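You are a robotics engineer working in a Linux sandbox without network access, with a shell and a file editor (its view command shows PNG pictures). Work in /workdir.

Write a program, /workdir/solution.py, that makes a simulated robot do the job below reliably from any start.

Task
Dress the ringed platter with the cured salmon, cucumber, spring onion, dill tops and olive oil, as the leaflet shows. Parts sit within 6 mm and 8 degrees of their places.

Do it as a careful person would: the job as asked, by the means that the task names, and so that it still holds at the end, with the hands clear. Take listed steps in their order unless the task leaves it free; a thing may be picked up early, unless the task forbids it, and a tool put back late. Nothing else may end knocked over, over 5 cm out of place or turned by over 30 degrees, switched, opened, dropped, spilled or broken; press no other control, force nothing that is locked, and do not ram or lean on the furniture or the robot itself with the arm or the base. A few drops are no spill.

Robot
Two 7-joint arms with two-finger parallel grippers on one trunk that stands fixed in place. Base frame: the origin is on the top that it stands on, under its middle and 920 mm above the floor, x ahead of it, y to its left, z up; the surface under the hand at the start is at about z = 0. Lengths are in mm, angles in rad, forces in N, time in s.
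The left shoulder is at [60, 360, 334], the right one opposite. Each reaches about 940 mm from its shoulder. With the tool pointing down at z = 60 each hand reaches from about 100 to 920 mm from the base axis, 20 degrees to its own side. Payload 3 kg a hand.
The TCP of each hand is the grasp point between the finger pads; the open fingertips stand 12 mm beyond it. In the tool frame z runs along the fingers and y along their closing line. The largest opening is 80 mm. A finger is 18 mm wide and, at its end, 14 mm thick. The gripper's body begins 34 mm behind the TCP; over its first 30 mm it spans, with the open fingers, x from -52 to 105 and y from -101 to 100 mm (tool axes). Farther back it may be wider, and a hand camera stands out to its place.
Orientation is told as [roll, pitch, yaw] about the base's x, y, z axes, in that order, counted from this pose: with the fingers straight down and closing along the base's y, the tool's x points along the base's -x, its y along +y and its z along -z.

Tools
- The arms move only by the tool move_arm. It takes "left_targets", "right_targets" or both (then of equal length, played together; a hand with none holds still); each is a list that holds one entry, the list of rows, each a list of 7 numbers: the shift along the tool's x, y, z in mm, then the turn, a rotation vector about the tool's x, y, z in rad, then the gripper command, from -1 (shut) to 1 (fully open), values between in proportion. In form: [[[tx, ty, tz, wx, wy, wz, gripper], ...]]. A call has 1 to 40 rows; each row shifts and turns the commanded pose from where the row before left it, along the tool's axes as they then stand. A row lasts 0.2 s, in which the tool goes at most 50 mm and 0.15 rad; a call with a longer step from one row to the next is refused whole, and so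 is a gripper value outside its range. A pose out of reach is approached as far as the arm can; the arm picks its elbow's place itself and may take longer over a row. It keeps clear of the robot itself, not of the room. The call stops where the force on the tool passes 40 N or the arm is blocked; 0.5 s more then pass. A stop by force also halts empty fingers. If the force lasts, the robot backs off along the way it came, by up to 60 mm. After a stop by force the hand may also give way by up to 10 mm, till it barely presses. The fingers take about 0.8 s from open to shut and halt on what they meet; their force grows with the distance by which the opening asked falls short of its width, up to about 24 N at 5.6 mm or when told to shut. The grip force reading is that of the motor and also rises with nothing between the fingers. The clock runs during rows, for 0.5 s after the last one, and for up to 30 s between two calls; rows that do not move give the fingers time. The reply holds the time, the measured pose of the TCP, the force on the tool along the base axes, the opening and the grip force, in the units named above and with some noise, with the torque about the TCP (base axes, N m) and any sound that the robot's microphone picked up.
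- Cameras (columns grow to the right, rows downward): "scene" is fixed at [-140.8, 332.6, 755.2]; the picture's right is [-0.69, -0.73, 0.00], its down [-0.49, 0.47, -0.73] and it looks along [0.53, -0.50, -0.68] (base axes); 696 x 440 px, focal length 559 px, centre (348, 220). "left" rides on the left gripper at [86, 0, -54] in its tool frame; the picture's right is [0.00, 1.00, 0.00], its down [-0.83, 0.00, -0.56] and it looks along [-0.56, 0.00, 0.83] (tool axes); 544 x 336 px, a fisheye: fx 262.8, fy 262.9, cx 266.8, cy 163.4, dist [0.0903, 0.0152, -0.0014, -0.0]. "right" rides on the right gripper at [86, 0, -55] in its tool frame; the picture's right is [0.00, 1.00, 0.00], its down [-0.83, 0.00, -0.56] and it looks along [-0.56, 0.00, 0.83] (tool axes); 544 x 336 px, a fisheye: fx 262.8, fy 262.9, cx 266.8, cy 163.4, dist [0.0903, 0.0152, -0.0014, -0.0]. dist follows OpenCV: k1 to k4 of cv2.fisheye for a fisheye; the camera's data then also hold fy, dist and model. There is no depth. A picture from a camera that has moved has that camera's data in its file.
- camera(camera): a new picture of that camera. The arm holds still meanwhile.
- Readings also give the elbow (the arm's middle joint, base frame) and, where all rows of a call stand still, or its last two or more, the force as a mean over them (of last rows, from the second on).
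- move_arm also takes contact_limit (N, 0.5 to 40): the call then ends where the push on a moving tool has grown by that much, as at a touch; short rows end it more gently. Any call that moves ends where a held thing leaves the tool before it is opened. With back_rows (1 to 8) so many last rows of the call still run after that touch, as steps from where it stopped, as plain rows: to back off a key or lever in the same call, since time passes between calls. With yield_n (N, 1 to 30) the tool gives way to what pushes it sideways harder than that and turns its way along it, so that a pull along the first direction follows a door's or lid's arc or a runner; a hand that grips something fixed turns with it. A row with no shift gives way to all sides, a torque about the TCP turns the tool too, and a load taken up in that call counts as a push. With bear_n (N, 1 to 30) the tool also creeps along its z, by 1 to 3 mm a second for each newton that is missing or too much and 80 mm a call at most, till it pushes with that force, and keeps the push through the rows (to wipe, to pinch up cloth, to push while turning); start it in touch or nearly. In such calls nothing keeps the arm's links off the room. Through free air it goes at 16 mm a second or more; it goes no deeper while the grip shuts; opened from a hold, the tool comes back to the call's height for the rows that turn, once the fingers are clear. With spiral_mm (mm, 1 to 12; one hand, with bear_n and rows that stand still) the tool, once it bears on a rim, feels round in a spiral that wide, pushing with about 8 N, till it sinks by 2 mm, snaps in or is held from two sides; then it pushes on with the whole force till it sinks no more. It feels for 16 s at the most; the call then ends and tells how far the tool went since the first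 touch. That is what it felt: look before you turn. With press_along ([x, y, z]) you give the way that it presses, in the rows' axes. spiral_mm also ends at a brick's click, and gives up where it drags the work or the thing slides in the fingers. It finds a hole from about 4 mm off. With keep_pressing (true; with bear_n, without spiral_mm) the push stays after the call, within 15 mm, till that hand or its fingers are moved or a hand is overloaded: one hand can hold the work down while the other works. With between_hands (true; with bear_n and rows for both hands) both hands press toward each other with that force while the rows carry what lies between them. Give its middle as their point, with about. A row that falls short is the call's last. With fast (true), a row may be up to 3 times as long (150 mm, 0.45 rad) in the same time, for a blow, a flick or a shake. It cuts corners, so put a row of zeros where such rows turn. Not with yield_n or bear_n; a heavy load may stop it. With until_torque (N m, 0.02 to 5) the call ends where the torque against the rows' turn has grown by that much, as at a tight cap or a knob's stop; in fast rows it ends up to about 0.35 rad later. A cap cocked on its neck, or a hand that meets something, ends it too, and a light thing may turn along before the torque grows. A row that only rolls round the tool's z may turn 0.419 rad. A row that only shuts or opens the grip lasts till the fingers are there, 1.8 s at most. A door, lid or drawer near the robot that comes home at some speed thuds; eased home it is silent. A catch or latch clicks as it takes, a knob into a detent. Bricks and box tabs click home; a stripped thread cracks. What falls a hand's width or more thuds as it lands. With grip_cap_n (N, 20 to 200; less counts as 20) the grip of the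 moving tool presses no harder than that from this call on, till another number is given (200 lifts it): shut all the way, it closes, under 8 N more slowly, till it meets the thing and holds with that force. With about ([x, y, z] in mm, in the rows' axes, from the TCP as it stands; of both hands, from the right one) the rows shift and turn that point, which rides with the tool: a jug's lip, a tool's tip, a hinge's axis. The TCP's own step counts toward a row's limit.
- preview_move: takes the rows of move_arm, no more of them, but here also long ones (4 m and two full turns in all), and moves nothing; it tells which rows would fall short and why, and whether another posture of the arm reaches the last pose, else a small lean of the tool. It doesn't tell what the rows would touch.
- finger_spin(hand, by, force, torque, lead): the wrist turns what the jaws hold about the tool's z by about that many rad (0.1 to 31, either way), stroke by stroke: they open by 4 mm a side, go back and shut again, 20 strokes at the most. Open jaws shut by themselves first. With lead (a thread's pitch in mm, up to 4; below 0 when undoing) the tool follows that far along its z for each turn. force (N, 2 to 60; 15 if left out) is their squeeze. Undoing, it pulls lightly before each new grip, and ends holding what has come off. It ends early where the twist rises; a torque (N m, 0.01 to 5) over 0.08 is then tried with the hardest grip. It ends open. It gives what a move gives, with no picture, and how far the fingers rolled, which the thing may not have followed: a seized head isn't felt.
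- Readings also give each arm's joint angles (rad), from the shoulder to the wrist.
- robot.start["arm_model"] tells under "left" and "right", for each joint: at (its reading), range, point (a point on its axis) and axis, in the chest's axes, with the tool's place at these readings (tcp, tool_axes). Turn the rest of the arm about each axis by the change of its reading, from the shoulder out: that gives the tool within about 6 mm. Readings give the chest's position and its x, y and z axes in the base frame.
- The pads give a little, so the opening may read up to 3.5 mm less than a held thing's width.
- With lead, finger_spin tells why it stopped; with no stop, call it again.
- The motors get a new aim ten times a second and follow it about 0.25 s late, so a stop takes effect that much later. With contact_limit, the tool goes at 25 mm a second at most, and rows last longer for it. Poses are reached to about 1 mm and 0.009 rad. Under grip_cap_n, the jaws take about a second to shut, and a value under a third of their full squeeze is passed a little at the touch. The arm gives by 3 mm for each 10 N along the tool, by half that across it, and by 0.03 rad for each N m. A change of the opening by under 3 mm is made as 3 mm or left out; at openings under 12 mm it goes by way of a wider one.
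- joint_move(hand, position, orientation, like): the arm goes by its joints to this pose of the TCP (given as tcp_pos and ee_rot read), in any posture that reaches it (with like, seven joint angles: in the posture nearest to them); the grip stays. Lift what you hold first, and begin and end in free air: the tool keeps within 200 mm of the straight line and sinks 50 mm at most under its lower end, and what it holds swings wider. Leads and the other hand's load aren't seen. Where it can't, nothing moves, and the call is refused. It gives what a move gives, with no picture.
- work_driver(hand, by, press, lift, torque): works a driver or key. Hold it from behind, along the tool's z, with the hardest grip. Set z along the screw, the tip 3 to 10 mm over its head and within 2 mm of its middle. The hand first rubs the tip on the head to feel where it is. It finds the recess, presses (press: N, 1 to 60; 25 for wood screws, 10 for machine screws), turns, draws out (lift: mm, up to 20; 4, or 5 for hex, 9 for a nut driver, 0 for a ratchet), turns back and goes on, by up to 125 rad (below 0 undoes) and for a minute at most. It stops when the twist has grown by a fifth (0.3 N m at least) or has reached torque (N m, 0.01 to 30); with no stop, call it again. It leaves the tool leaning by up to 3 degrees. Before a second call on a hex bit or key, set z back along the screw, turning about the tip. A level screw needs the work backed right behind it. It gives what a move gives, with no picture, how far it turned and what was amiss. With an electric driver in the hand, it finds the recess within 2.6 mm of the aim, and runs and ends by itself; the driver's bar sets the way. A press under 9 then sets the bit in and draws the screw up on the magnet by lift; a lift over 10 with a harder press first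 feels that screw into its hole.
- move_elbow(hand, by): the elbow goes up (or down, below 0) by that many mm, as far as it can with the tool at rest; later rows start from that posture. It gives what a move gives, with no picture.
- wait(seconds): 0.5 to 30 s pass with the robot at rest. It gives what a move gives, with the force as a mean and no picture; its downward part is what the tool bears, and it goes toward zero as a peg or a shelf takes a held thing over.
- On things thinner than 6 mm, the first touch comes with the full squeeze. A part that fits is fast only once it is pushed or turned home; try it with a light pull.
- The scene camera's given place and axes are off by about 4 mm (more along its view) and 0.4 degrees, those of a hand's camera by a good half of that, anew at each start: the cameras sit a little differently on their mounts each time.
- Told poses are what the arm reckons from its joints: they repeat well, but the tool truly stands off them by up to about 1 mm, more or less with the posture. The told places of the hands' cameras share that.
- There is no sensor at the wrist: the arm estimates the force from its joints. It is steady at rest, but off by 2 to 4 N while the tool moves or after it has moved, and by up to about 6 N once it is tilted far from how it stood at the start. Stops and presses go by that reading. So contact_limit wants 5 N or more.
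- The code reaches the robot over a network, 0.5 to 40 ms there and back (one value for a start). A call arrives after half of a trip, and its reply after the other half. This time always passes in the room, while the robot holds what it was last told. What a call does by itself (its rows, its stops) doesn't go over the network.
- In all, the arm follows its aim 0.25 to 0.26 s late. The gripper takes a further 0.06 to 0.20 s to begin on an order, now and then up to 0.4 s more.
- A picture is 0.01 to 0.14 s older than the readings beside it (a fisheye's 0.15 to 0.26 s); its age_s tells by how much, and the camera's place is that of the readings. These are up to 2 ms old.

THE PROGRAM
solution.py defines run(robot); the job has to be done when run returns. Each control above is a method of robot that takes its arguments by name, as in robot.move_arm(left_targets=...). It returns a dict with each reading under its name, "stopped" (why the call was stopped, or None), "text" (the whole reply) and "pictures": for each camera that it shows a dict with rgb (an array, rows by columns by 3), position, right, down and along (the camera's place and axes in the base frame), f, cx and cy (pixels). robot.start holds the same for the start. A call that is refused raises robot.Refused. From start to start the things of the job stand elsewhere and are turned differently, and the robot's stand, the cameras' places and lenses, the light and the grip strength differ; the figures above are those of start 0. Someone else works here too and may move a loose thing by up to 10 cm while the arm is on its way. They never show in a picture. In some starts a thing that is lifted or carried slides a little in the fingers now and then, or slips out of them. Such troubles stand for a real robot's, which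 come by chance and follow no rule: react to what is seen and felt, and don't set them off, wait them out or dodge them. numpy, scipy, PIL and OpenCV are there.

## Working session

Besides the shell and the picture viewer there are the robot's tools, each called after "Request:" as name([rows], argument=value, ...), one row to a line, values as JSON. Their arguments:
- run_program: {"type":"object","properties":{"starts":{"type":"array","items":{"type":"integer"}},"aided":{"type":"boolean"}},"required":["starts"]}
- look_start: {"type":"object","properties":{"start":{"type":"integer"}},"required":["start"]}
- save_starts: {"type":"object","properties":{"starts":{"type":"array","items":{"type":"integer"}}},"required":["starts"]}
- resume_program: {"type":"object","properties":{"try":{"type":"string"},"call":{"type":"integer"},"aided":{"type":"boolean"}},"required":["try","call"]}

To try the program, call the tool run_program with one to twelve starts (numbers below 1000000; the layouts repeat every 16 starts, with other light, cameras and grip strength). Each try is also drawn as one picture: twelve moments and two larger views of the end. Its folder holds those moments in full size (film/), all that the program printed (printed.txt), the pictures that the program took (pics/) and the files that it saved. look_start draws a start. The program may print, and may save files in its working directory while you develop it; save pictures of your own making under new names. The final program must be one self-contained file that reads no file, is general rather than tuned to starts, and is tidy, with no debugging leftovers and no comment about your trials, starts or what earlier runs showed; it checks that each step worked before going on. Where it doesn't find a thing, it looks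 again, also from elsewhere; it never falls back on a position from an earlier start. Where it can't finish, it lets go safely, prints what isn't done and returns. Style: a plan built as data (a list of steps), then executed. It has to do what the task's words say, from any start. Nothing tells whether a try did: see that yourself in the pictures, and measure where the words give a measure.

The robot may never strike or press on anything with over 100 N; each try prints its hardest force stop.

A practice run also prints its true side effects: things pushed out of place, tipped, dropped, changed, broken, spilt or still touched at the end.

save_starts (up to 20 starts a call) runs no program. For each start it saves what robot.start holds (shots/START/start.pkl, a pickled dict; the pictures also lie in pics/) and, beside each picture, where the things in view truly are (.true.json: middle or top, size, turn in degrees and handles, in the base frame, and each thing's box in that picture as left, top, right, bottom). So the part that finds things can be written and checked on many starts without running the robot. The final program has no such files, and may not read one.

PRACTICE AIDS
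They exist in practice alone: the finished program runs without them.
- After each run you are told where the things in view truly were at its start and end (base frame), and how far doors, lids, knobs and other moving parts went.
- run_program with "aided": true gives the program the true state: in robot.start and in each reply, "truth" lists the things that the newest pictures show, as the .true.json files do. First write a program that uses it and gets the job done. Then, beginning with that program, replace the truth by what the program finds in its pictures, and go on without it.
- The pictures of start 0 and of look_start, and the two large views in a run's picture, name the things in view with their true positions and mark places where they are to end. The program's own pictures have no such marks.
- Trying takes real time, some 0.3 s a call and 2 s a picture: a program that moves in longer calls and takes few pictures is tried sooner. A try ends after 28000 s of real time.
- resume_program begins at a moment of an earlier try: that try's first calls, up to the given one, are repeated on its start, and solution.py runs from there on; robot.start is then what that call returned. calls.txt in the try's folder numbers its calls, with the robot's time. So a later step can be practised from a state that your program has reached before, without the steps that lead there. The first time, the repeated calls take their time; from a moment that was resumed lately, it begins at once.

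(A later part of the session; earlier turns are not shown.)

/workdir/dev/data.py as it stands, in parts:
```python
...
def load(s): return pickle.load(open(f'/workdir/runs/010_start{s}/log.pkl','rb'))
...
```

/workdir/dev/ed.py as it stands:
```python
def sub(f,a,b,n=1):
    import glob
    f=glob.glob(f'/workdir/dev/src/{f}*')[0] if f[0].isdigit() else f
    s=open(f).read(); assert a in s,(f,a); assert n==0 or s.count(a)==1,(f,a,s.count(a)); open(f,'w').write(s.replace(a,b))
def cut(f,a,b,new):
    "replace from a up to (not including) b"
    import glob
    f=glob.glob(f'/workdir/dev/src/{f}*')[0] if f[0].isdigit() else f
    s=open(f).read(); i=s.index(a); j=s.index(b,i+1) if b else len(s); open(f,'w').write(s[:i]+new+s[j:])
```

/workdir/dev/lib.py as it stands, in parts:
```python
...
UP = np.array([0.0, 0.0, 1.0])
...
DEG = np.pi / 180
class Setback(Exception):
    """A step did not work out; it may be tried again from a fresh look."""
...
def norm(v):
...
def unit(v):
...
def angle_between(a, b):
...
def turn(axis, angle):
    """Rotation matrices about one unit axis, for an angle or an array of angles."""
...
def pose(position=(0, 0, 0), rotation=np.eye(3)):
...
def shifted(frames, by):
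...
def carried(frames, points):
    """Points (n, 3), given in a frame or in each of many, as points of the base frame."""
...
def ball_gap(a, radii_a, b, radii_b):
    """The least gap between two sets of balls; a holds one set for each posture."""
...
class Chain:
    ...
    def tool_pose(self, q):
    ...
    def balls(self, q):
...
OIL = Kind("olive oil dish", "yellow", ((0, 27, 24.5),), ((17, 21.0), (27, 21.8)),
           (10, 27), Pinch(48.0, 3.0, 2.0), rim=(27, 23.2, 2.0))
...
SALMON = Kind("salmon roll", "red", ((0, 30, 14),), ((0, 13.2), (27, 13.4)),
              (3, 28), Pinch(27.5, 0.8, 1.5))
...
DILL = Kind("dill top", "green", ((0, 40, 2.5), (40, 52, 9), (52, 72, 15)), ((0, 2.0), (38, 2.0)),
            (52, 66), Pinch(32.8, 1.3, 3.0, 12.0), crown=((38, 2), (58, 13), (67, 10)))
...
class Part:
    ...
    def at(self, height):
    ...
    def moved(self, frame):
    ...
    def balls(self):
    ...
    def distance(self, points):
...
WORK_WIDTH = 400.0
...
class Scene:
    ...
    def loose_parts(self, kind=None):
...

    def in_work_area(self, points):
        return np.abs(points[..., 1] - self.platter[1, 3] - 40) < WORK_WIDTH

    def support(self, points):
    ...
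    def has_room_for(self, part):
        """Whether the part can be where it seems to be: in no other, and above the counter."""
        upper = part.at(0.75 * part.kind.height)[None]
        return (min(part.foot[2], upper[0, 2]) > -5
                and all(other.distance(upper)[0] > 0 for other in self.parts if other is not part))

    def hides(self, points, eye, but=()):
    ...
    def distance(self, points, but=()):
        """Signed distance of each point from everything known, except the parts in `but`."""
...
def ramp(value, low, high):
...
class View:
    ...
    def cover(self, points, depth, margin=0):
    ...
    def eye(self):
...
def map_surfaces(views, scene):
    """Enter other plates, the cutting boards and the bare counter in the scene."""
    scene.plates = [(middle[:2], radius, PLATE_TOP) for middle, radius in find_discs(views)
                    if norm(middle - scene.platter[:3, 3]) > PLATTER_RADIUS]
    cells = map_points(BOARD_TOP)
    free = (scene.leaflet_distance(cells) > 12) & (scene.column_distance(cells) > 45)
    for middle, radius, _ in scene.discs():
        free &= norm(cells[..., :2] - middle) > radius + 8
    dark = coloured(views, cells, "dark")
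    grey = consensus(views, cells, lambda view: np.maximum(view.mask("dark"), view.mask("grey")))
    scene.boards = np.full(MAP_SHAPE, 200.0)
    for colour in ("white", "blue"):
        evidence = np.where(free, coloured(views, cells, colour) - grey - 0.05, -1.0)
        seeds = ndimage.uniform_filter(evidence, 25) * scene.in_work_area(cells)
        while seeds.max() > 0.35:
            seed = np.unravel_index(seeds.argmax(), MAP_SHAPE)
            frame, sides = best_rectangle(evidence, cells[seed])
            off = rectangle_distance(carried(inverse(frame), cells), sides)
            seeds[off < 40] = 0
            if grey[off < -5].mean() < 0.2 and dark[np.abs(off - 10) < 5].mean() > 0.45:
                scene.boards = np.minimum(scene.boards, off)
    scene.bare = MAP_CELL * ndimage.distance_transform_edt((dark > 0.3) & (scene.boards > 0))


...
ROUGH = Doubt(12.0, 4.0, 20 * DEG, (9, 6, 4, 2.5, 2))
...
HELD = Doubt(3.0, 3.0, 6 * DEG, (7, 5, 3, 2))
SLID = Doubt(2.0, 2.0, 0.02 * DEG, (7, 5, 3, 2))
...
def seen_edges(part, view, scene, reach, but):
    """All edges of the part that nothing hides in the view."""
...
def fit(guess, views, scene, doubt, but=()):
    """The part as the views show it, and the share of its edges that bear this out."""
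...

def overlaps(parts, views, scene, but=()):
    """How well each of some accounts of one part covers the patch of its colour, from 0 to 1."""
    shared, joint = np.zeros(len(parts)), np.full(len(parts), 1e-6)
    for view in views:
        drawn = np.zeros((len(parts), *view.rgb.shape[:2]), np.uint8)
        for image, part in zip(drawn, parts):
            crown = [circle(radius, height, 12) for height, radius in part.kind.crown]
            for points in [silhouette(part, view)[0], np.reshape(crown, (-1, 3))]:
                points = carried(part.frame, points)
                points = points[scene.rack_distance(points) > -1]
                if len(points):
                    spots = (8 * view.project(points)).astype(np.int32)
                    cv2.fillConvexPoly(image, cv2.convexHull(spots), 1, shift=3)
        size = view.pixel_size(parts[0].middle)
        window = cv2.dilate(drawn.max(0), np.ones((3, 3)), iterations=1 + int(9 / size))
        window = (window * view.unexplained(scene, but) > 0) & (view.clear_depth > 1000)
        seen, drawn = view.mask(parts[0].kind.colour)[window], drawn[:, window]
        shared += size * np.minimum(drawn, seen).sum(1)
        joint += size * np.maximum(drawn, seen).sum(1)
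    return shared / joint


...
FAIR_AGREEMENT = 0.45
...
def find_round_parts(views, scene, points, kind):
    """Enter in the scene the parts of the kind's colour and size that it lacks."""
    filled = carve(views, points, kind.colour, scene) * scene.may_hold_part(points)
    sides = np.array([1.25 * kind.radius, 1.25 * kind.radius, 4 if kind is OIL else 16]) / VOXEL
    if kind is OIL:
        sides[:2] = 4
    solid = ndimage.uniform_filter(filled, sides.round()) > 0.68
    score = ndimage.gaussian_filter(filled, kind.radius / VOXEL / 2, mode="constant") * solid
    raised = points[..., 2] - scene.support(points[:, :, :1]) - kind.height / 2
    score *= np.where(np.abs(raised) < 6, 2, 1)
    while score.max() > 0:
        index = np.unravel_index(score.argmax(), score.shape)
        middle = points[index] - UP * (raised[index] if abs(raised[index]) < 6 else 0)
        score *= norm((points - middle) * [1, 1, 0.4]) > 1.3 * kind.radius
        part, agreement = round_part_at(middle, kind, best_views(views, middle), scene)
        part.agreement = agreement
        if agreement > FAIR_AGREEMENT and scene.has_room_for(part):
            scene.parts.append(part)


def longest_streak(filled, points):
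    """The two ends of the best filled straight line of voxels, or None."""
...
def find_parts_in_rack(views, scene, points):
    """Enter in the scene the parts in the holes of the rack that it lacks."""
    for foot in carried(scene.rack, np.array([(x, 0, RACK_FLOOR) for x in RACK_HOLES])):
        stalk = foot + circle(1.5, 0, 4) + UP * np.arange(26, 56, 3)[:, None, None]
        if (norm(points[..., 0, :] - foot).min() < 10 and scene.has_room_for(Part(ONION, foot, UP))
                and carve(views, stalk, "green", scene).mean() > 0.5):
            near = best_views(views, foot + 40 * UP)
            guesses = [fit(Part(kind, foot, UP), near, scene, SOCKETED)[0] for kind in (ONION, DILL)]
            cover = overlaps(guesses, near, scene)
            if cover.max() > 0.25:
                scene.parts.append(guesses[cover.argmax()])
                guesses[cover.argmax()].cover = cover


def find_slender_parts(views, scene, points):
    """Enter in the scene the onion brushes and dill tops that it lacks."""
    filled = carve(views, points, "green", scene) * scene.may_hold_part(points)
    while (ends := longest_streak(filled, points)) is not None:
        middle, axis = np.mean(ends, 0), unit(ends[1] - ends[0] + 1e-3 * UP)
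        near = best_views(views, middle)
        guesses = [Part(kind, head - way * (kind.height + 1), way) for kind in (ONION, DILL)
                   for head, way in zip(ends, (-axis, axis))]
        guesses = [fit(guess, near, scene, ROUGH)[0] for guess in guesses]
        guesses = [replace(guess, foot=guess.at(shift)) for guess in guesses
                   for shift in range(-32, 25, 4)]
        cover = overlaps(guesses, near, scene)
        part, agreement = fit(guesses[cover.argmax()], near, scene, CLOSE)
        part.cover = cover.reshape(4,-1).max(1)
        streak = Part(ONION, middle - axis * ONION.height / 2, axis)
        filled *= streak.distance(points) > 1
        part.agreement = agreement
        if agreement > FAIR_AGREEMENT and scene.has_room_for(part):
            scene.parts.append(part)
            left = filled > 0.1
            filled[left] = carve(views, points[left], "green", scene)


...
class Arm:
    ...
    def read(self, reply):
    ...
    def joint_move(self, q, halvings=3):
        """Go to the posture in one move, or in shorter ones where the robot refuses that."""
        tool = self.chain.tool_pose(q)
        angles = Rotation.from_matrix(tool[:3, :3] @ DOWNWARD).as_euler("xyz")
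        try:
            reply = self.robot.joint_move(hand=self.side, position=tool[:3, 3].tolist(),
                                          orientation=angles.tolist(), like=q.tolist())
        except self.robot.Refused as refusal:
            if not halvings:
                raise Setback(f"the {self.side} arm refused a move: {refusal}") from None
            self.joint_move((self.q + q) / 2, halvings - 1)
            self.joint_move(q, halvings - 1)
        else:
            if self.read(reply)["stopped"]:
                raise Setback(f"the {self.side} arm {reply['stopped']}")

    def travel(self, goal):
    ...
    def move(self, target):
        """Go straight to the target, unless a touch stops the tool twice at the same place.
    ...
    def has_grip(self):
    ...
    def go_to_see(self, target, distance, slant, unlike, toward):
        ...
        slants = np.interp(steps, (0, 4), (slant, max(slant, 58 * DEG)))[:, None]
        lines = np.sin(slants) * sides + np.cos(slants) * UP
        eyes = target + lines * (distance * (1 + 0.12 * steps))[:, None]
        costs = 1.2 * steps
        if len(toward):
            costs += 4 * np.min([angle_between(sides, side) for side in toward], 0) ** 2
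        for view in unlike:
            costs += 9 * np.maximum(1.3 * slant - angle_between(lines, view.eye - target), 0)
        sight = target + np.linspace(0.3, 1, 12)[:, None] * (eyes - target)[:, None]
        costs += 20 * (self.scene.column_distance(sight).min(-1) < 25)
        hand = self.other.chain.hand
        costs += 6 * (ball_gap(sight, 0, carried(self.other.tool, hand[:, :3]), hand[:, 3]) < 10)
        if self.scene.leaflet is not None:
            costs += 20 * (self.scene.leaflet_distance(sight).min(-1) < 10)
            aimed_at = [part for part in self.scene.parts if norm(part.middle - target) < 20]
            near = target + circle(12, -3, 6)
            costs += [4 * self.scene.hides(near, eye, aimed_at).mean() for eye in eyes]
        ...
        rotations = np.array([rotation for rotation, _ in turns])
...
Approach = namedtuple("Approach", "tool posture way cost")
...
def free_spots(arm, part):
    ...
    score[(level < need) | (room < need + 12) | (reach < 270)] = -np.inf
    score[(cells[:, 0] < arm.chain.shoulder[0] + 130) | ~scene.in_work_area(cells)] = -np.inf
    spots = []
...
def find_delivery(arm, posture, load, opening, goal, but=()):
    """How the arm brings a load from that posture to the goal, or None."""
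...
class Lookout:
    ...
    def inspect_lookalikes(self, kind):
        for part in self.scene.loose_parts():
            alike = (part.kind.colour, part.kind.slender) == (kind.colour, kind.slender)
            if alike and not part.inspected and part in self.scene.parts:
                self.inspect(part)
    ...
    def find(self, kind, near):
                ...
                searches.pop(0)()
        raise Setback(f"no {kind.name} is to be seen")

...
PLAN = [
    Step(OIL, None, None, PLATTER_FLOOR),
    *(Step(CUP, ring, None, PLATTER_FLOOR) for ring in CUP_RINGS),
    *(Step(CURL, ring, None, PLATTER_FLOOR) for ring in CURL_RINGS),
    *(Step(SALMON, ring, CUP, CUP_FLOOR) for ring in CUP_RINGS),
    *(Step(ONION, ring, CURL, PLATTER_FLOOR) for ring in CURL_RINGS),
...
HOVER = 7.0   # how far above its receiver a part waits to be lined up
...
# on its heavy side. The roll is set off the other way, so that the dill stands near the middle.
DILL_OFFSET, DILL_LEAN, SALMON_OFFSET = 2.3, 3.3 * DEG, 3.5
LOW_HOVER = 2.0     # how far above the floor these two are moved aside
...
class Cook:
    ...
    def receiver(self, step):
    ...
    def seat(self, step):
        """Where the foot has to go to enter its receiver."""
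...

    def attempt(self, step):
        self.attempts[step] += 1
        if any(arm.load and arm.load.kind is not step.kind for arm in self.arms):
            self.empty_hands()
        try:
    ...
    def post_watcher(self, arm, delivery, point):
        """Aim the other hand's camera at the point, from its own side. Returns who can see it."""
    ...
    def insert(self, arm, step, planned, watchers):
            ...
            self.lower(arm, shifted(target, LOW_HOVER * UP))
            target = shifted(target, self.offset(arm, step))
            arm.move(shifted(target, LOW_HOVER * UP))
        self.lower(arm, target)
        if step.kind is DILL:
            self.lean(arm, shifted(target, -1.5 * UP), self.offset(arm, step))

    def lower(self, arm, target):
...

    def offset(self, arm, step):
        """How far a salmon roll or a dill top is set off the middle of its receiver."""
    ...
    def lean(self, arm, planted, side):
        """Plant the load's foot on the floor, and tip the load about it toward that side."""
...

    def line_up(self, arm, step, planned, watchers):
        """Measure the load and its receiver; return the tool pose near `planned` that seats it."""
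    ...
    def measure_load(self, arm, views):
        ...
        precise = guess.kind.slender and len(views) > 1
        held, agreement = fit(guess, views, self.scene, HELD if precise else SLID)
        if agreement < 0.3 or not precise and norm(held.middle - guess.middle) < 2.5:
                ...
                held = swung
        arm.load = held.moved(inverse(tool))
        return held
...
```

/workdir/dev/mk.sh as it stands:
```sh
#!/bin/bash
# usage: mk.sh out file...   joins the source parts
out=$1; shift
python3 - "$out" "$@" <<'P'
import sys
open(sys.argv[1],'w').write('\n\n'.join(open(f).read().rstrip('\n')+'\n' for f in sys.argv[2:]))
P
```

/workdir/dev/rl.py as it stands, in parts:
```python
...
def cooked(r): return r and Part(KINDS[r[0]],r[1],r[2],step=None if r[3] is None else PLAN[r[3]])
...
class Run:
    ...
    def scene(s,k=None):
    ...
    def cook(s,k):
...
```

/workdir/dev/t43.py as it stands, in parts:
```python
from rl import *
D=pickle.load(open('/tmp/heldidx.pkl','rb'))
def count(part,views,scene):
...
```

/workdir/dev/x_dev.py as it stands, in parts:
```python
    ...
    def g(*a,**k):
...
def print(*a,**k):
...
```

```bash
cd /workdir/dev; grep -h "STOP" ../runs/03[46]*/dev.txt | sed -E 's/^ *[0-9]+ v[0-9]+ +//; s/[0-9.]+/N/g' | sort | uniq -c | sort -rn | head; grep -h -i "left the tool" ../runs/036_start87/calls.txt | cut -c1-400 | head -3; grep -h PRINT ../runs/03[46]*/dev.txt | sed -E 's/^ *[0-9]+ v[0-9]+ +PRINT //; s/ on ring [0-9]//; s/[0-9.]+/N/g' | sort | uniq -c | sort -rn | head -40; ./k.sh 036_start87 "salmon" | head -50
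```

```text
     56 STOP move_arm row N (right hand): the held thing left the tool; the commanded 
     50 STOP move_arm row N (right hand): the force on the tool changed by as much as 
     26 STOP move_arm row N (left hand): the held thing left the tool; the commanded p
      8 STOP move_arm row N (left hand): the force on the tool changed by as much as w
      4 STOP move_arm row N (left hand): the force on the tool changed by as much as 
      4 STOP joint_move ght hand): the held thing left the tool; the commanded pose is n
      3 STOP move_arm row N (right hand): the force on the tool changed by as much as
     22 N views N s
     21 the dill top: no hand can take the dill top where it is
     12 the dill top: no dill top is to be seen
      9 the cucumber cup: no cucumber cup is to be seen
      8 the dill top: it has shifted in the fingers
      5 Not done: the dill top
      3 the salmon roll: the fingers met something on their way to the salmon roll
      3 the dill top: it does not sit in its place
      2 the salmon roll: the right hand cannot set its part down as it holds it
      2 the salmon roll: the right arm stopped (right hand): the held thing left the tool; the commanded pose is now the measured one
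      2 the salmon roll: it has slipped out of the fingers
      2 the dill top: the right hand cannot set its part down as it holds it
      2 the dill top: the right arm stopped (right hand): the held thing left the tool; the commanded pose is now the measured one
      1 the spring onion brush: the fingers found nothing to hold
      1 the salmon roll: the right arm refused a move: it found no way there; nothing moved
      1 the dill top: the left hand cannot set its part down as it holds it
      1 the dill top: no clear way for the left arm
      1 the dill top: it has missed the hole
      1 the cucumber cup: the cucumber cup is not where it was
      1 Not done: the salmon roll
      1 Not done: the cucumber cup

v117 == the salmon roll on ring 1
v120 inspect roll [503.2 -219.8 15. ] t0 | err [1.2 0.2 -0. ] T0
v120 plan right Seat cost 2.4 lean -0 axis 0 h 31 off 0 w 27.5 26.7/27.0/0.1 26.0/26.0/0.0 25.0/23.4/4.2
v123 ML [0.7 1.4 0. ] 0 deg a0.76 roll [418.5 -117.9 88.9] t0 | err [1.5 1.1 -0.1] T0
v125 ML [1. 1.7 0.1] 0 deg a0.68 roll [418.4 -118.7 57.6] t0 | err [1.4 1.3 0.6] T0
v127 MS [0.8 0.5 0. ] 0 deg a0.63 roll [422.1 -118.7 33.1] t0 | err [1.1 0.3 0.1] T0
v127 == the salmon roll on ring 3
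v132 inspect roll [425.6 -298. 13.2] t90 | err [0.6 0. -0.8] T90
v132 plan right StopoverTrue cost 10.8 lean 36 axis -54 h 23 off 4 w 27.5
v133 STOP move_arm row 1 (right hand): the held thing left the tool; the commanded 26.7/26.8/1.7
v133 STOP joint_move ght hand): the held thing left the tool; the commanded pose is n
v133 P ring 3: the right arm stopped (right hand): the held thing left the tool; the commanded pose is now the measured 
v133 == the salmon roll on ring 3
v133 P ring 3: the right hand cannot set its part down as it holds it
v133 == the salmon roll on ring 3
v133 P ring 3: the right hand cannot set its part down as it holds it
v133 == the salmon roll on ring 3
v136 inspect roll [362.3 -321.4 23. ] t0 | err [0.3 -1.4 -0. ] T0
v136 plan left Seat cost 2.5 lean 0 axis -0 h 31 off 0 w 27.5 26.7/26.8/1.6
v137 STOP move_arm row 1 (left hand): the held thing left the tool; the commanded p
v139 ML [0.8 0.2 0.6] 0 deg a0.78 roll [316.9 -63. 89. ] t0 | err [0.9 -1. 1. ] T0
v141 ML [0.3 0.3 1. ] 0 deg a0.79 roll [317.2 -62.7 59. ] t0 | err [0.2 -0.7 1. ] T0
v143 MS [-0.3 0.6 0. ] 0 deg a0.57 roll [319.1 -60.6 33. ] t0 | err [0.1 0.4 0. ] T0
v143 == the salmon roll on ring 5
v146 inspect roll [497.9 -376.4 15. ] t0 | err [-0.1 -0.4 -0. ] T0
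v146 plan right Seat cost 2.6 lean 0 axis 0 h 31 off 0 w 27.5 26.7/26.4/1.3 25.7/25.8/1.9
v149 ML [0.8 -0.8 1.1] 0 deg a0.72 roll [317.3 -181.9 89.6] t0 | err [0.3 -0.9 0.6] T0
v151 ML [0.5 -0.3 0.8] 0 deg a0.77 roll [317.4 -181. 59.8] t0 | err [-0.6 -1. 0.8] T0
v153 MS [-0.4 -1.3 -0. ] 0 deg a0.55 roll [319.4 -179.3 33.7] t0 | err [-0.6 -1.3 0.7] T0
```

```bash
cd /workdir/dev; export OMP_NUM_THREADS=1; cat > /tmp/e.py <<'E'
from ed import *
# 1 dill
sub('85','''DILL_OFFSET, DILL_LEAN, SALMON_OFFSET = 2.3, 3.3 * DEG, 3.5''','''DILL_OFFSET, DILL_LEAN, SALMON_OFFSET = 3.0, 1.5 * DEG, 3.5''')
sub('85','''            target = shifted(target, self.offset(arm, step))
            arm.move(shifted(target, LOW_HOVER * UP))
        self.lower(arm, target)
        if step.kind is DILL:
            self.lean(arm, shifted(target, -1.5 * UP), self.offset(arm, step))
''','''            target = self.set_off(arm, step, target)
            arm.move(shifted(target, LOW_HOVER * UP))
        self.lower(arm, target)
        if step.kind is DILL:
            arm.move(shifted(target, -1.5 * UP))
''')
cut('85','    def offset(self','    def line_up','''    def set_off(self, arm, step, centred_tool):
        """The tool pose that sets a salmon roll or a dill top off the middle of its receiver."""
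        foot = self.seat(step).foot
        if step.kind is SALMON:
            place = self.place(step) + SALMON_OFFSET * self.scene.platter[:3, 0]
            return shifted(centred_tool, place - foot)
        side = turn(UP, 20 * DEG) @ arm.load.moved(centred_tool).belly
        leaning = pose(foot + DILL_OFFSET * side, turn(unit(np.cross(UP, side)), DILL_LEAN))
        return leaning @ pose(-foot) @ centred_tool

''')
# 2 swing
cut('85','        held, agreement = fit(guess, views, self.scene, HELD','        arm.load = held.moved','''        held, agreement = found = fit(guess, views, self.scene, HELD if precise else SLID)
        if agreement < 0.3 or not precise and norm(held.middle - guess.middle) < 2.5:
            held = guess
        if agreement < (0.6 if precise else 0.3) and guess.kind is not OIL:
            swings = pose(rotation=turn(np.eye(3)[1], np.arange(-60, 61, 15) * DEG))
            fits = [fit(arm.load.moved(frame), views, self.scene, ROUGH) for frame in tool @ swings]
            counts = [agreeing_edges(*entry, views, self.scene) * (entry[1] > 0.6) for entry in fits]
            if max(counts) > agreeing_edges(*found, views, self.scene) + 35:
                held = fits[np.argmax(counts)][0]
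''')
sub('52','''def overlaps(''','''def agreeing_edges(part, agreement, views, scene):
    """How many edges bear out a fitted part; its agreement says little where few are in sight."""
    return agreement * sum(len(seen_edges(part, view, scene, 2, ()).points) for view in views)


def overlaps(''')
sub('60','''        costs += 6 * (ball_gap(sight, 0, carried(self.other.tool, hand[:, :3]), hand[:, 3]) < 10)
''','''        for tool in self.other.chain.tool_pose(np.array([self.other.q, *self.other.claimed[1:]])):
            costs += 6 * ramp(ball_gap(sight, 0, carried(tool, hand[:, :3]), hand[:, 3]), 12, 2)
''')
# 3 phantom
sub('30','''        return (min(part.foot[2], upper[0, 2]) > -5
                and all(other.distance(upper)[0] > 0 for other in self.parts if other is not part))
''','''        lowest = min(part.at(height)[2] - radius * np.sin(part.tilt)
                     for height, radius in ((0, 0), *part.kind.outline))
        return (min(lowest, upper[0, 2]) > -7
                and all(other.distance(upper)[0] > 0 for other in self.parts if other is not part))
''')
sub('80','''        raise Setback(f"no {kind.name} is to be seen")''','''        for part in self.scene.loose_parts():
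            part.inspected = False
        raise Setback(f"no {kind.name} is to be seen")''')
# 4 stopovers
sub('30','''    def in_work_area(self, points):
        return np.abs(points[..., 1] - self.platter[1, 3] - 40) < WORK_WIDTH
''','''    def in_work_area(self, points, margin=0):
        return np.abs(points[..., 1] - self.platter[1, 3] - 40) < WORK_WIDTH - margin
''')
sub('70','~scene.in_work_area(cells)]','~scene.in_work_area(cells, 90)]')
# 5 boards
sub('50','seeds.max() > 0.35','seeds.max() > 0.55')
sub('50','< 5].mean() > 0.45','< 5].mean() > 0.3')
# 6
sub('60','''            if self.read(reply)["stopped"]:
                raise Setback(f"the {self.side} arm {reply['stopped']}")
''','''            stopped = self.read(reply)["stopped"]
            if stopped and "left the tool" in stopped and halvings and self.has_grip():
                self.joint_move(q, halvings - 1)
            elif stopped:
                raise Setback(f"the {self.side} arm {stopped}")
''')
sub('85','''        if any(arm.load and arm.load.kind is not step.kind for arm in self.arms):
''','''        if any(arm.load and not self.can_seat(arm, step) for arm in self.arms):
''')
sub('85','''    def attempt(self, step):''','''    def can_seat(self, arm, step):
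        return (arm.load.kind is step.kind
                and find_delivery(arm, arm.q, arm.load, arm.opening, self.seat(step)) is not None)

    def attempt(self, step):''')
E
PYTHONPATH=. python3 /tmp/e.py; ./mk.sh lib.py src/*.py; cat t42.py; cat sim.py | head -70
```

```text
from rl import *
import inspect,sys
src=inspect.getsource(map_surfaces).replace("            if grey[off","            print(' ',colour,sides.round(),'%.2f %.2f %.2f'%(ndimage.uniform_filter(evidence, 25)[seed],grey[off < -5].mean(),dark[np.abs(off - 10) < 5].mean()),end='')\n            if grey[off").replace("        while seeds","        print(' |%.2f'%seeds.max(),end='')\n        while seeds")
exec(src)
for d in sorted(glob.glob('/workdir/runs/03[46]_*/log.pkl')):
    r=Run(d.split('/')[-2]);print(d[-10:-8],end='');map_surfaces([r.view(k) for k in r.where('sweep')[:10]+[0,1,2,3]],r.scene(22));print()
"kinematic stand-in that runs the whole plan on a mapped scene, without pictures"
import sys,time,pickle,os,glob,lib
from lib import *
np.set_printoptions(precision=1,suppress=True,linewidth=200)
class Fake:
    class Refused(Exception): pass
    def __init__(s,n):
        s.start=pickle.load(open(f'/workdir/shots/{n%16}/start.pkl','rb'));s.d=dict(s.start,stopped=None);s.way=0;s.n=0
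        s.C={k:Chain(s.start['arm_model'][k],np.array([0,0,334.])) for k in ('left','right')}
    def put(s,h,q):
        t=s.C[h].tool_pose(q);s.d.update({h+'_tcp_pos':t[:3,3],h+'_ee_rot':Rotation.from_matrix(t[:3,:3]@DOWNWARD).as_euler('xyz'),h+'_joint angles':q});return s.d
    def joint_move(s,hand,position,orientation,like):
        s.n+=1;s.way+=np.abs(np.array(like)-s.d[hand+'_joint angles']).max();return s.put(hand,np.array(like))
    def move_arm(s,contact_limit=None,**k):
        (key,(rows,)),=k.items();h=key.split('_')[0];c=s.C[h];q=np.array(s.d[h+'_joint angles']);t=c.tool_pose(q)
        for r in rows:
            t=t@pose(r[:3],rotation_matrix(r[3:6]))
            def err(q): d=inverse(t)@c.tool_pose(q);return np.r_[d[:3,3]/1000,rotation_vector(d[:3,:3])]
            for _ in range(2): e=err(q);J=np.array([err(q+1e-5*x)-e for x in np.eye(7)]).T/1e-5;q=q-np.linalg.pinv(J,1e-3)@e
            if c.leeway(q)<0: s.note('joint limit')
        s.d[h+'_finger_gap']=40*(r[6]+1);return s.put(h,q)
    def wait(s,seconds): return s.d
def scene_for(n):
    if os.path.exists(f'/tmp/scene{n}.pkl'):
        d=vars(pickle.load(open(f'/tmp/scene{n}.pkl','rb')));K={k.name:k for k in (OIL,CUP,CURL,SALMON,ONION,DILL)}
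        d['parts']=[Part(K[p.kind.name],p.foot,p.axis) for p in d['parts']];d['unknown']=0;return d
def one(n):
    out=[f'== {n}'];rb=Fake(n);rb.note=out.append;lib.print=lambda s:out.append(s) if s not in out[-3:] and 'to be seen' not in s and 'Not done' not in s else 0
    def survey(s): vars(s.scene).update(scene_for(n))
    def inspect(s,p): s.views_of(p.middle,175,32*DEG,[()]*3);p.inspected=True;return p
    class V:
        def __init__(s,a): s.eye=(a.tool@a.mount)[:3,3]
    Lookout.survey,Lookout.inspect,Lookout.sweep=survey,inspect,lambda s:0
    Arm.look=lambda s:V(s);Arm.has_grip=lambda s:True;Arm.squeeze=lambda s,h:s.set_gap(h.pinch.width)
    lib.fit=lambda g,*a,**k:(g,1);lib.is_gone=lambda *a:False;lib.register=lambda *a:np.zeros(3)
    def verify(s,p,step,*a): p.step=step
    Cook.verify=verify;lib.measure_seated=lambda *a:True
    if not hasattr(Cook,'pw'): Cook.pw,Cook.co=Cook.post_watcher,Cook.attempt
    W=[];T=[]
    def pw(s,arm,d,point,*a):
        r=s.pw(arm,d,point,*a);e=V(arm.other).eye-point;W.append(f"{norm(e):.0f}/{angle_between(e,UP)/DEG:.0f}/{angle_between(e*[1,1,0],(V(arm).eye-point)*[1,1,0])/DEG:.0f}");return r
    def co(s,step): t=time.time();k=rb.n;s.co(step);T.append(f'{time.time()-t:.0f}s{rb.n-k}')
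    Cook.post_watcher,Cook.attempt=pw,co
    if not hasattr(lib,'pg'): lib.pg=lib.plan_grasp
    def pg(arms,p,seat):
        g=lib.pg(arms,p,seat)
        if g.goal is not seat: out.append(f'  stopover {p.kind.name} {p.middle} {p.axis} {g.arm.side} {g.cost:.1f} w{g.holds.pinch.width}')
        return g
    lib.plan_grasp=pg;lib.ATTEMPTS=2
    for f in EXTRAS: f(locals())
    run(rb);out+=[' '.join(W),' '.join(T)+f' way {rb.way:.0f}'];return '\n'.join(out[:12]+out[12:][-2:])
EXTRAS=[]
if __name__=='__main__':
    from multiprocessing import Pool
    for r in Pool(2).imap(one,[int(a) for a in sys.argv[1:]] or [16,18,19,22,23,24,25,27,28,30]): print(r,flush=True)
```

```bash
cd /workdir/dev; export OMP_NUM_THREADS=1; cat > t44.py <<'E'
from rl import *
import sys
D=pickle.load(open('/tmp/heldidx.pkl','rb'))
last=None;R=[]
def vis(arm,eye,dz):
    tool=shifted(arm.tool,-dz*UP);g=arm.load.moved(tool);P=g.at(np.arange(0,38,2.)[:,None])
    B=np.c_[arm.chain.balls(arm.q)-dz*UP,arm.chain.radii]
    S=P[:,None]+np.linspace(0.03,1,60)[:,None]*(eye-P)[:,None]
    return (ball_gap(S,0,B[:,:3],B[:,3])>0).mean(),angle_between((eye-g.foot)*[1,1,0],((tool@arm.mount)[:3,3]-g.foot)*[1,1,0])/DEG,norm(eye-g.foot)
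for name,k,two,tag,kind in D[int(sys.argv[1])::2]:
    if kind not in(' top','rush') or not two or tag=='i' or name[:3]!='036': continue
    if name!=last: r=Run(name);last=name
    e=r.L[k];a=e['arms'][e['side']];g=cooked(a['load']).moved(a['tool'])
    if g.foot[2]<(62 if kind==' top' else 50): continue
    c=r.cook(k);arm=[x for x in c.arms if x.load][0];step=PLAN[e['step']];seat=c.seat(step);dz=g.foot[2]-step.level
    o=arm.other;old=vis(arm,(o.tool@o.mount)[:3,3],dz-seat.depth-HOVER);o.read(o.robot.put(o.side,o.parked))
    w=c.post_watcher(arm,Approach(None,None,dz*UP,0),seat.foot+(seat.depth+10)*UP)
    new=vis(arm,(o.tool@o.mount)[:3,3],dz-seat.depth-HOVER);R.append((old,new))
    if min(old[0],new[0])<.75: print(name,k,kind,np.array(old),np.array(new),len(w),flush=True)
print(np.percentile(R,[0,10,50,90,100],axis=0).reshape(5,6))
E
(timeout 570 python3 t44.py 0 > /tmp/a0 2>&1 &  timeout 570 python3 t44.py 1 > /tmp/a1 2>&1; wait); cat /tmp/a0 /tmp/a1
```

```text
036_start80 144 rush [  0.5  89.6 328.6] [  0.8 129.3 299.5] 2
036_start80 172 rush [  0.5  90.3 328.8] [  0.8 130.3 270.8] 2
036_start81 208 rush [  0.5 100.  300.4] [  0.8 119.9 299.9] 2
036_start81 239 rush [  0.8 120.3 301.1] [  0.7 120.3 299.6] 2
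036_start85 157 rush [  0.6 110.  298.9] [  0.8 130.  270.8] 2
036_start85 181  top [  1.  130.6 349.5] [  0.6  50.9 564. ] 2
036_start85 205  top [  0.6  80.9 348.5] [  0.6  80.8 472.7] 2
036_start86 174 rush [  0.6 100.5 299.9] [  0.8 120.4 299.5] 2
036_start87 157 rush [  0.6  69.2 299. ] [  0.6  69.4 298.7] 2
036_start87 181 rush [  0.5 100.3 297.9] [  0.7 120.1 327. ] 2
036_start87 227  top [  0.7  72.1 350.1] [  0.8  72.  475.3] 2
036_start87 235  top [  0.5  90.7 315.9] [  1.  110.7 271.4] 2
036_start88 128 rush [  0.7 119.4 298.6] [  0.7 119.4 299.3] 2
036_start88 152 rush [  0.5 100.2 300.1] [  0.8 120.  299.7] 2
036_start88 198  top [  0.7  80.7 349.7] [  0.7  80.7 474. ] 2
036_start89 138 rush [  0.6 110.4 299.6] [  0.8 130.5 270.2] 2
036_start89 162 rush [  0.5  80.2 299.7] [  0.7 120.1 299. ] 2
036_start90 212  top [  1.  161.  315.8] [  0.2  61.  564.1] 2
036_start93 225  top [  0.4  50.9 383.3] [  0.6  50.9 564. ] 2
036_start93 283  top [  0.7  50.7 382.2] [  1.   10.8 518.7] 2
036_start94 151 rush [  0.5  80.1 328.8] [  0.7  60.2 357. ] 2
036_start80 156 rush [  0.5  90.3 299.7] [  0.7 110.2 300.1] 2
036_start81 227 rush [  0.5  89.9 299.1] [  0.8 129.7 270.6] 2
036_start82 172 rush [  0.5 100.3 299.8] [  0.7 120.3 299.6] 2
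036_start82 196 rush [  0.6 110.  298. ] [  0.8 130.  298.7] 2
036_start84 133 rush [  0.5 100.1 299.3] [  0.8 120.  299.4] 2
036_start84 157 rush [  0.5  99.8 299.1] [  0.7 120.1 298.5] 2
036_start85 145 rush [  0.6 109.9 298.6] [  0.8 130.1 298.5] 2
036_start85 169 rush [  0.7 120.3 298.1] [  0.7 120.3 299.2] 2
036_start86 162 rush [  0.6  69.8 356.6] [  0.8  49.9 328.2] 2
036_start87 169 rush [  0.5  80.3 299.6] [  0.7 120.4 299.3] 2
036_start87 221  top [  0.4  50.8 415.3] [  0.9  30.7 415.9] 2
036_start90 148 rush [  0.6 109.1 297.7] [  0.8 129.3 298.6] 2
036_start90 172 rush [  0.5  79.6 299.5] [  0.8  59.7 327.8] 2
036_start93 161 rush [  0.6 109.7 299.2] [  0.8 129.9 298.9] 2
036_start93 185 rush [  0.5  90.3 327.6] [  0.8 130.4 270.8] 2
036_start94 139 rush [  0.5  99.8 300.6] [  0.7 119.8 299.9] 2
036_start94 163 rush [  0.5 100.2 299.6] [  0.8 120.4 299.5] 2
036_start94 194  top [  0.5  80.5 380.8] [  0.6 100.6 381.3] 2
[[  0.4  43.2 240.7   0.6  30.7 240.6]
 [  0.5  66.  243.8   0.7  59.8 242. ]
 [  0.8 104.7 299.1   0.8 120.2 298.6]
 [  1.  129.7 342.4   1.  130.3 328. ]
 [  1.  139.8 415.3   1.  140.  415.9]]
```

```bash
cd /workdir/dev; export OMP_NUM_THREADS=1; cat > /tmp/e.py <<'E'
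from ed import *
sub('60','''        sight = target + np.linspace(0.3, 1, 12)[:, None] * (eyes - target)[:, None]
''','''        sight = np.linspace(target + 60 * lines, eyes, 16, axis=1)
''')
sub('60','costs += 6 * ramp(ball_gap(sight','costs += 3 * ramp(ball_gap(sight')
E
PYTHONPATH=. python3 /tmp/e.py; ./mk.sh lib.py src/*.py; sed -i "s/if min(old\[0\],new\[0\])<.75:/if kind==' top' and (min(old[0],new[0])<.75 or abs(old[1]-new[1])>5) or new[0]<.6:/" t44.py
(timeout 570 python3 t44.py 0 > /tmp/a0 2>&1 &  timeout 570 python3 t44.py 1 > /tmp/a1 2>&1; wait); cat /tmp/a0 /tmp/a1
```

```text
036_start81 263  top [  1.  110.1 270. ] [  1.  130.1 241.8] 2
036_start85 181  top [  1.  130.6 349.5] [  0.9  30.9 472.7] 2
036_start85 205  top [  0.6  80.9 348.5] [  0.6  80.8 427.2] 2
036_start87 209  top [  0.8  89.6 299.3] [  1.  129.7 299.5] 2
036_start87 227  top [  0.7  72.1 350.1] [  0.9  32.3 428.5] 2
036_start87 235  top [  0.5  90.7 315.9] [  1.  110.7 271.4] 2
036_start88 198  top [  0.7  80.7 349.7] [  0.6  80.7 382.9] 2
036_start90 212  top [  1.  161.  315.8] [  0.8  81.  564.2] 2
036_start93 225  top [  0.4  50.9 383.3] [  0.9  31.  472.8] 2
036_start93 229  top [  0.9  52.7 382.7] [  1.   32.6 348.7] 2
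036_start81 251  top [  0.8 110.8 316.7] [  1.  130.7 242. ] 2
036_start85 193  top [  1.  110.1 269.6] [  1.  130.  241.7] 2
036_start86 190  top [  1.  129.5 242.5] [  1.  109.7 270.6] 2
036_start87 221  top [  0.4  50.8 415.3] [  0.9  30.7 415.9] 2
036_start89 178  top [  1.   99.7 270.7] [  1.  120.  241.6] 2
036_start90 196  top [  1.  109.9 270.7] [  1.  129.8 242.1] 2
036_start94 194  top [  0.5  80.5 380.8] [  0.6 100.6 381.3] 2
[[  0.4  43.2 240.7   0.6  30.7 240.6]
 [  0.5  66.  243.8   0.7  59.8 242. ]
 [  0.8 104.7 299.1   0.8 120.2 298.6]
 [  1.  129.7 342.4   1.  130.3 328. ]
 [  1.  139.8 415.3   1.  140.  415.9]]
```

```bash
cd /workdir/dev; export OMP_NUM_THREADS=1; cat > /tmp/e.py <<'E'
from ed import *
sub('60','costs += 3 * ramp(ball_gap(sight','costs += 1.5 * ramp(ball_gap(sight')
sub('60','*self.other.claimed[1:]]','*self.other.claimed]')
E
PYTHONPATH=. python3 /tmp/e.py; ./mk.sh lib.py src/*.py
(timeout 570 python3 t44.py 0 > /tmp/a0 2>&1 &  timeout 570 python3 t44.py 1 > /tmp/a1 2>&1; wait); cat /tmp/a0 /tmp/a1; python3 t39.py | tail -12
```

```text
036_start81 263  top [  1.  110.1 270. ] [  1.  130.1 241.8] 2
036_start85 181  top [  1.  130.6 349.5] [  0.9  30.9 472.7] 2
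036_start85 205  top [  0.6  80.9 348.5] [  0.5  80.8 381.7] 2
036_start87 181 rush [  0.5 100.3 297.9] [  0.5 100.  298.1] 2
036_start87 209  top [  0.8  89.6 299.3] [  1.  129.7 299.5] 2
036_start87 227  top [  0.7  72.1 350.1] [  0.3  52.2 383.7] 2
036_start87 235  top [  0.5  90.7 315.9] [  1.  110.7 271.4] 2
036_start88 198  top [  0.7  80.7 349.7] [  0.6  80.7 382.9] 2
036_start89 162 rush [  0.5  80.2 299.7] [  0.5  80.1 299.2] 2
036_start90 212  top [  1.  161.  315.8] [  0.1  41.  472.9] 2
036_start93 225  top [  0.4  50.9 383.3] [  0.9  31.  472.8] 2
036_start93 283  top [  0.7  50.7 382.2] [  1.   30.8 427.7] 2
036_start81 251  top [  0.8 110.8 316.7] [  1.  130.7 242. ] 2
036_start85 193  top [  1.  110.1 269.6] [  1.  130.  241.7] 2
036_start86 190  top [  1.  129.5 242.5] [  1.  109.7 270.6] 2
036_start87 221  top [  0.4  50.8 415.3] [  0.4  50.8 415.9] 2
036_start89 178  top [  1.   99.7 270.7] [  1.  120.  241.6] 2
036_start90 196  top [  1.  109.9 270.7] [  1.  129.8 242.1] 2
036_start94 194  top [  0.5  80.5 380.8] [  0.6 100.6 381.3] 2
[[  0.4  43.2 240.7   0.4  43.1 240.6]
 [  0.5  66.  243.8   0.6  59.8 242. ]
 [  0.8 104.7 299.1   0.8 119.9 298.9]
 [  1.  129.7 342.4   1.  130.2 328. ]
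 [  1.  139.8 415.3   1.  140.  415.9]]
[-19.  -9.   1.  -9.]
   curl [189.  149.1  21.5] t0 -> curl [190.8 150.   24.7] t2 0.61 3
    cup [189.  149.1  21.5] t0 ->  cup [190.2 150.   21.6] t0 0.88 3
   curl [161.  145.1   2. ] t0 -> curl [189.3 147.4   5.8] t16 0.37 3
    cup [161.  145.1   2. ] t0 ->  cup [176.  148.1   1.4] t62 0.10 3
   curl [161.  145.1   2. ] t90 -> curl [183.3 147.6   4.7] t84 0.64 3
   curl [161.  145.1   2. ] t90 -> curl [177.9 142.7   0.7] t91 0.15 3
   curl [161.  145.1   2. ] t90 -> curl [177.  150.7   2.5] t80 0.11 3
   curl [161.  145.1   2. ] t90 -> curl [172.8 149.9   1.3] t83 0.12 3
    cup [190.2 150.   21.6] t0 ->  cup [190.2 150.   21.6] t0 0.88 3
    cup [190.2 150.   21. ] t0 ->  cup [189.9 150.   21. ] t0 0.86 3
    cup [190.  150.1  21. ] t0 ->  cup [190.  150.1  21. ] t0 0.00 3
```

```bash
cd /workdir/dev; export OMP_NUM_THREADS=1; sed "s/if kind not in(' top','rush') or/if (name,k) not in (('036_start85',181),('036_start90',212),('036_start87',221),('036_start93',225)) or/; s/D\[int(sys.argv\[1\])::2\]/D/" t44.py > t45.py; cat >> t45.py <<'E'
E
sed -i 's/^last=None;R=\[\]/last=None;R=[]\ng0=Arm.go_to_see\ndef g1(s,*a):\n    try: g0(s,*a);print("   ok",a[1])\n    except Setback as e: print("   ",a[1],e);raise\nArm.go_to_see=g1/' t45.py
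python3 t45.py | head -16; sed -i 's/costs += 1.5 \* ramp(ball_gap(sight/costs += 0 * ramp(ball_gap(sight/' lib.py; python3 t45.py | head -16; ./mk.sh lib.py src/*.py
```

```text
    240 no clear way for the right arm
    280 no clear way for the right arm
   ok 380
036_start85 181  top [  1.  130.6 349.5] [  0.9  30.9 472.7] 2
    240 no clear way for the right arm
   ok 280
036_start87 221  top [  0.4  50.8 415.3] [  0.4  50.8 415.9] 2
    240 no clear way for the right arm
    280 no clear way for the right arm
   ok 380
036_start90 212  top [  1.  161.  315.8] [  0.1  41.  472.9] 2
    240 no clear way for the right arm
    280 no clear way for the right arm
   ok 380
036_start93 225  top [  0.4  50.9 383.3] [  0.9  31.  472.8] 2
[[  0.4  50.8 315.8   0.1  30.9 415.9]
    240 no clear way for the right arm
    280 no clear way for the right arm
   ok 380
036_start85 181  top [  1.  130.6 349.5] [  0.1  51.  427.5] 2
    240 no clear way for the right arm
   ok 280
036_start87 221  top [  0.4  50.8 415.3] [  0.4  50.8 415.9] 2
    240 no clear way for the right arm
   ok 280
036_start90 212  top [  1.  161.  315.8] [  0.   61.  382.6] 2
    240 no clear way for the right arm
   ok 280
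036_start93 225  top [  0.4  50.9 383.3] [  0.4  51.  382.5] 2
[[  0.4  50.8 315.8   0.   50.8 382.5]
 [  0.4  50.9 325.9   0.   50.8 382.6]
 [  0.7  90.8 366.4   0.2  51.  399.3]
```

```bash
cd /workdir/dev; export OMP_NUM_THREADS=1; cat > /tmp/e.py <<'E'
from ed import *
sub('60','costs += 1.5 * ramp(ball_gap(sight','costs += 3 * ramp(ball_gap(sight')
sub('60','np.array([self.other.q, *self.other.claimed])','np.array([self.other.q, *self.other.claimed[1:]])')
sub('54','''        part.agreement = agreement
        if agreement > FAIR_AGREEMENT and scene.has_room_for(part):
            scene.parts.append(part)


''','''        if agreement > FAIR_AGREEMENT and scene.has_room_for(part):
            scene.parts.append(part)


''')
sub('54','''                guesses[cover.argmax()].cover = cover
''','')
sub('54','''        part.cover = cover.reshape(4,-1).max(1)
''','')
sub('54','''        part.agreement = agreement
''','')
sub('54','''    part.agreement = agreement
''','')
E
PYTHONPATH=. python3 /tmp/e.py; ./mk.sh lib.py src/*.py; ./mk.sh ../solution.py src/*.py x_dev.py; timeout 560 python3 sim.py 23 28
```

```text
== 23
  stopover salmon roll [ 425.4 -297.6   13.2] [1. 0. 0.] right 10.9 w27.5
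  stopover dill top [435.2 158.5   9.7] [ 0.4 -0.9  0.2] right 6.9 w34.8
297/60/120 297/60/120 269/60/140 297/60/120 297/60/110 240/60/50 269/60/130 240/60/149 269/60/130 240/60/150 297/60/50 240/60/130 269/60/140
2s8 2s9 3s14 2s20 2s18 3s10 2s11 4s14 4s10 16s17 2s9 2s10 3s12 13s19 3s11 way 228
== 28
  stopover dill top [ 514.6 -126.1    8.6] [0.2 0.9 0.2] right 7.5 w34.8
298/60/120 269/60/130 269/60/140 298/60/120 298/60/120 326/60/60 269/60/140 298/60/70 269/60/119 269/60/130 298/60/70 240/60/150 240/60/150 314/48/130 240/60/140 269/60/111
2s8 3s11 2s11 3s12 2s9 4s11 3s9 8s9 8s14 4s9 3s9 2s9 3s12 36s21 19s15 12s11 way 203
```

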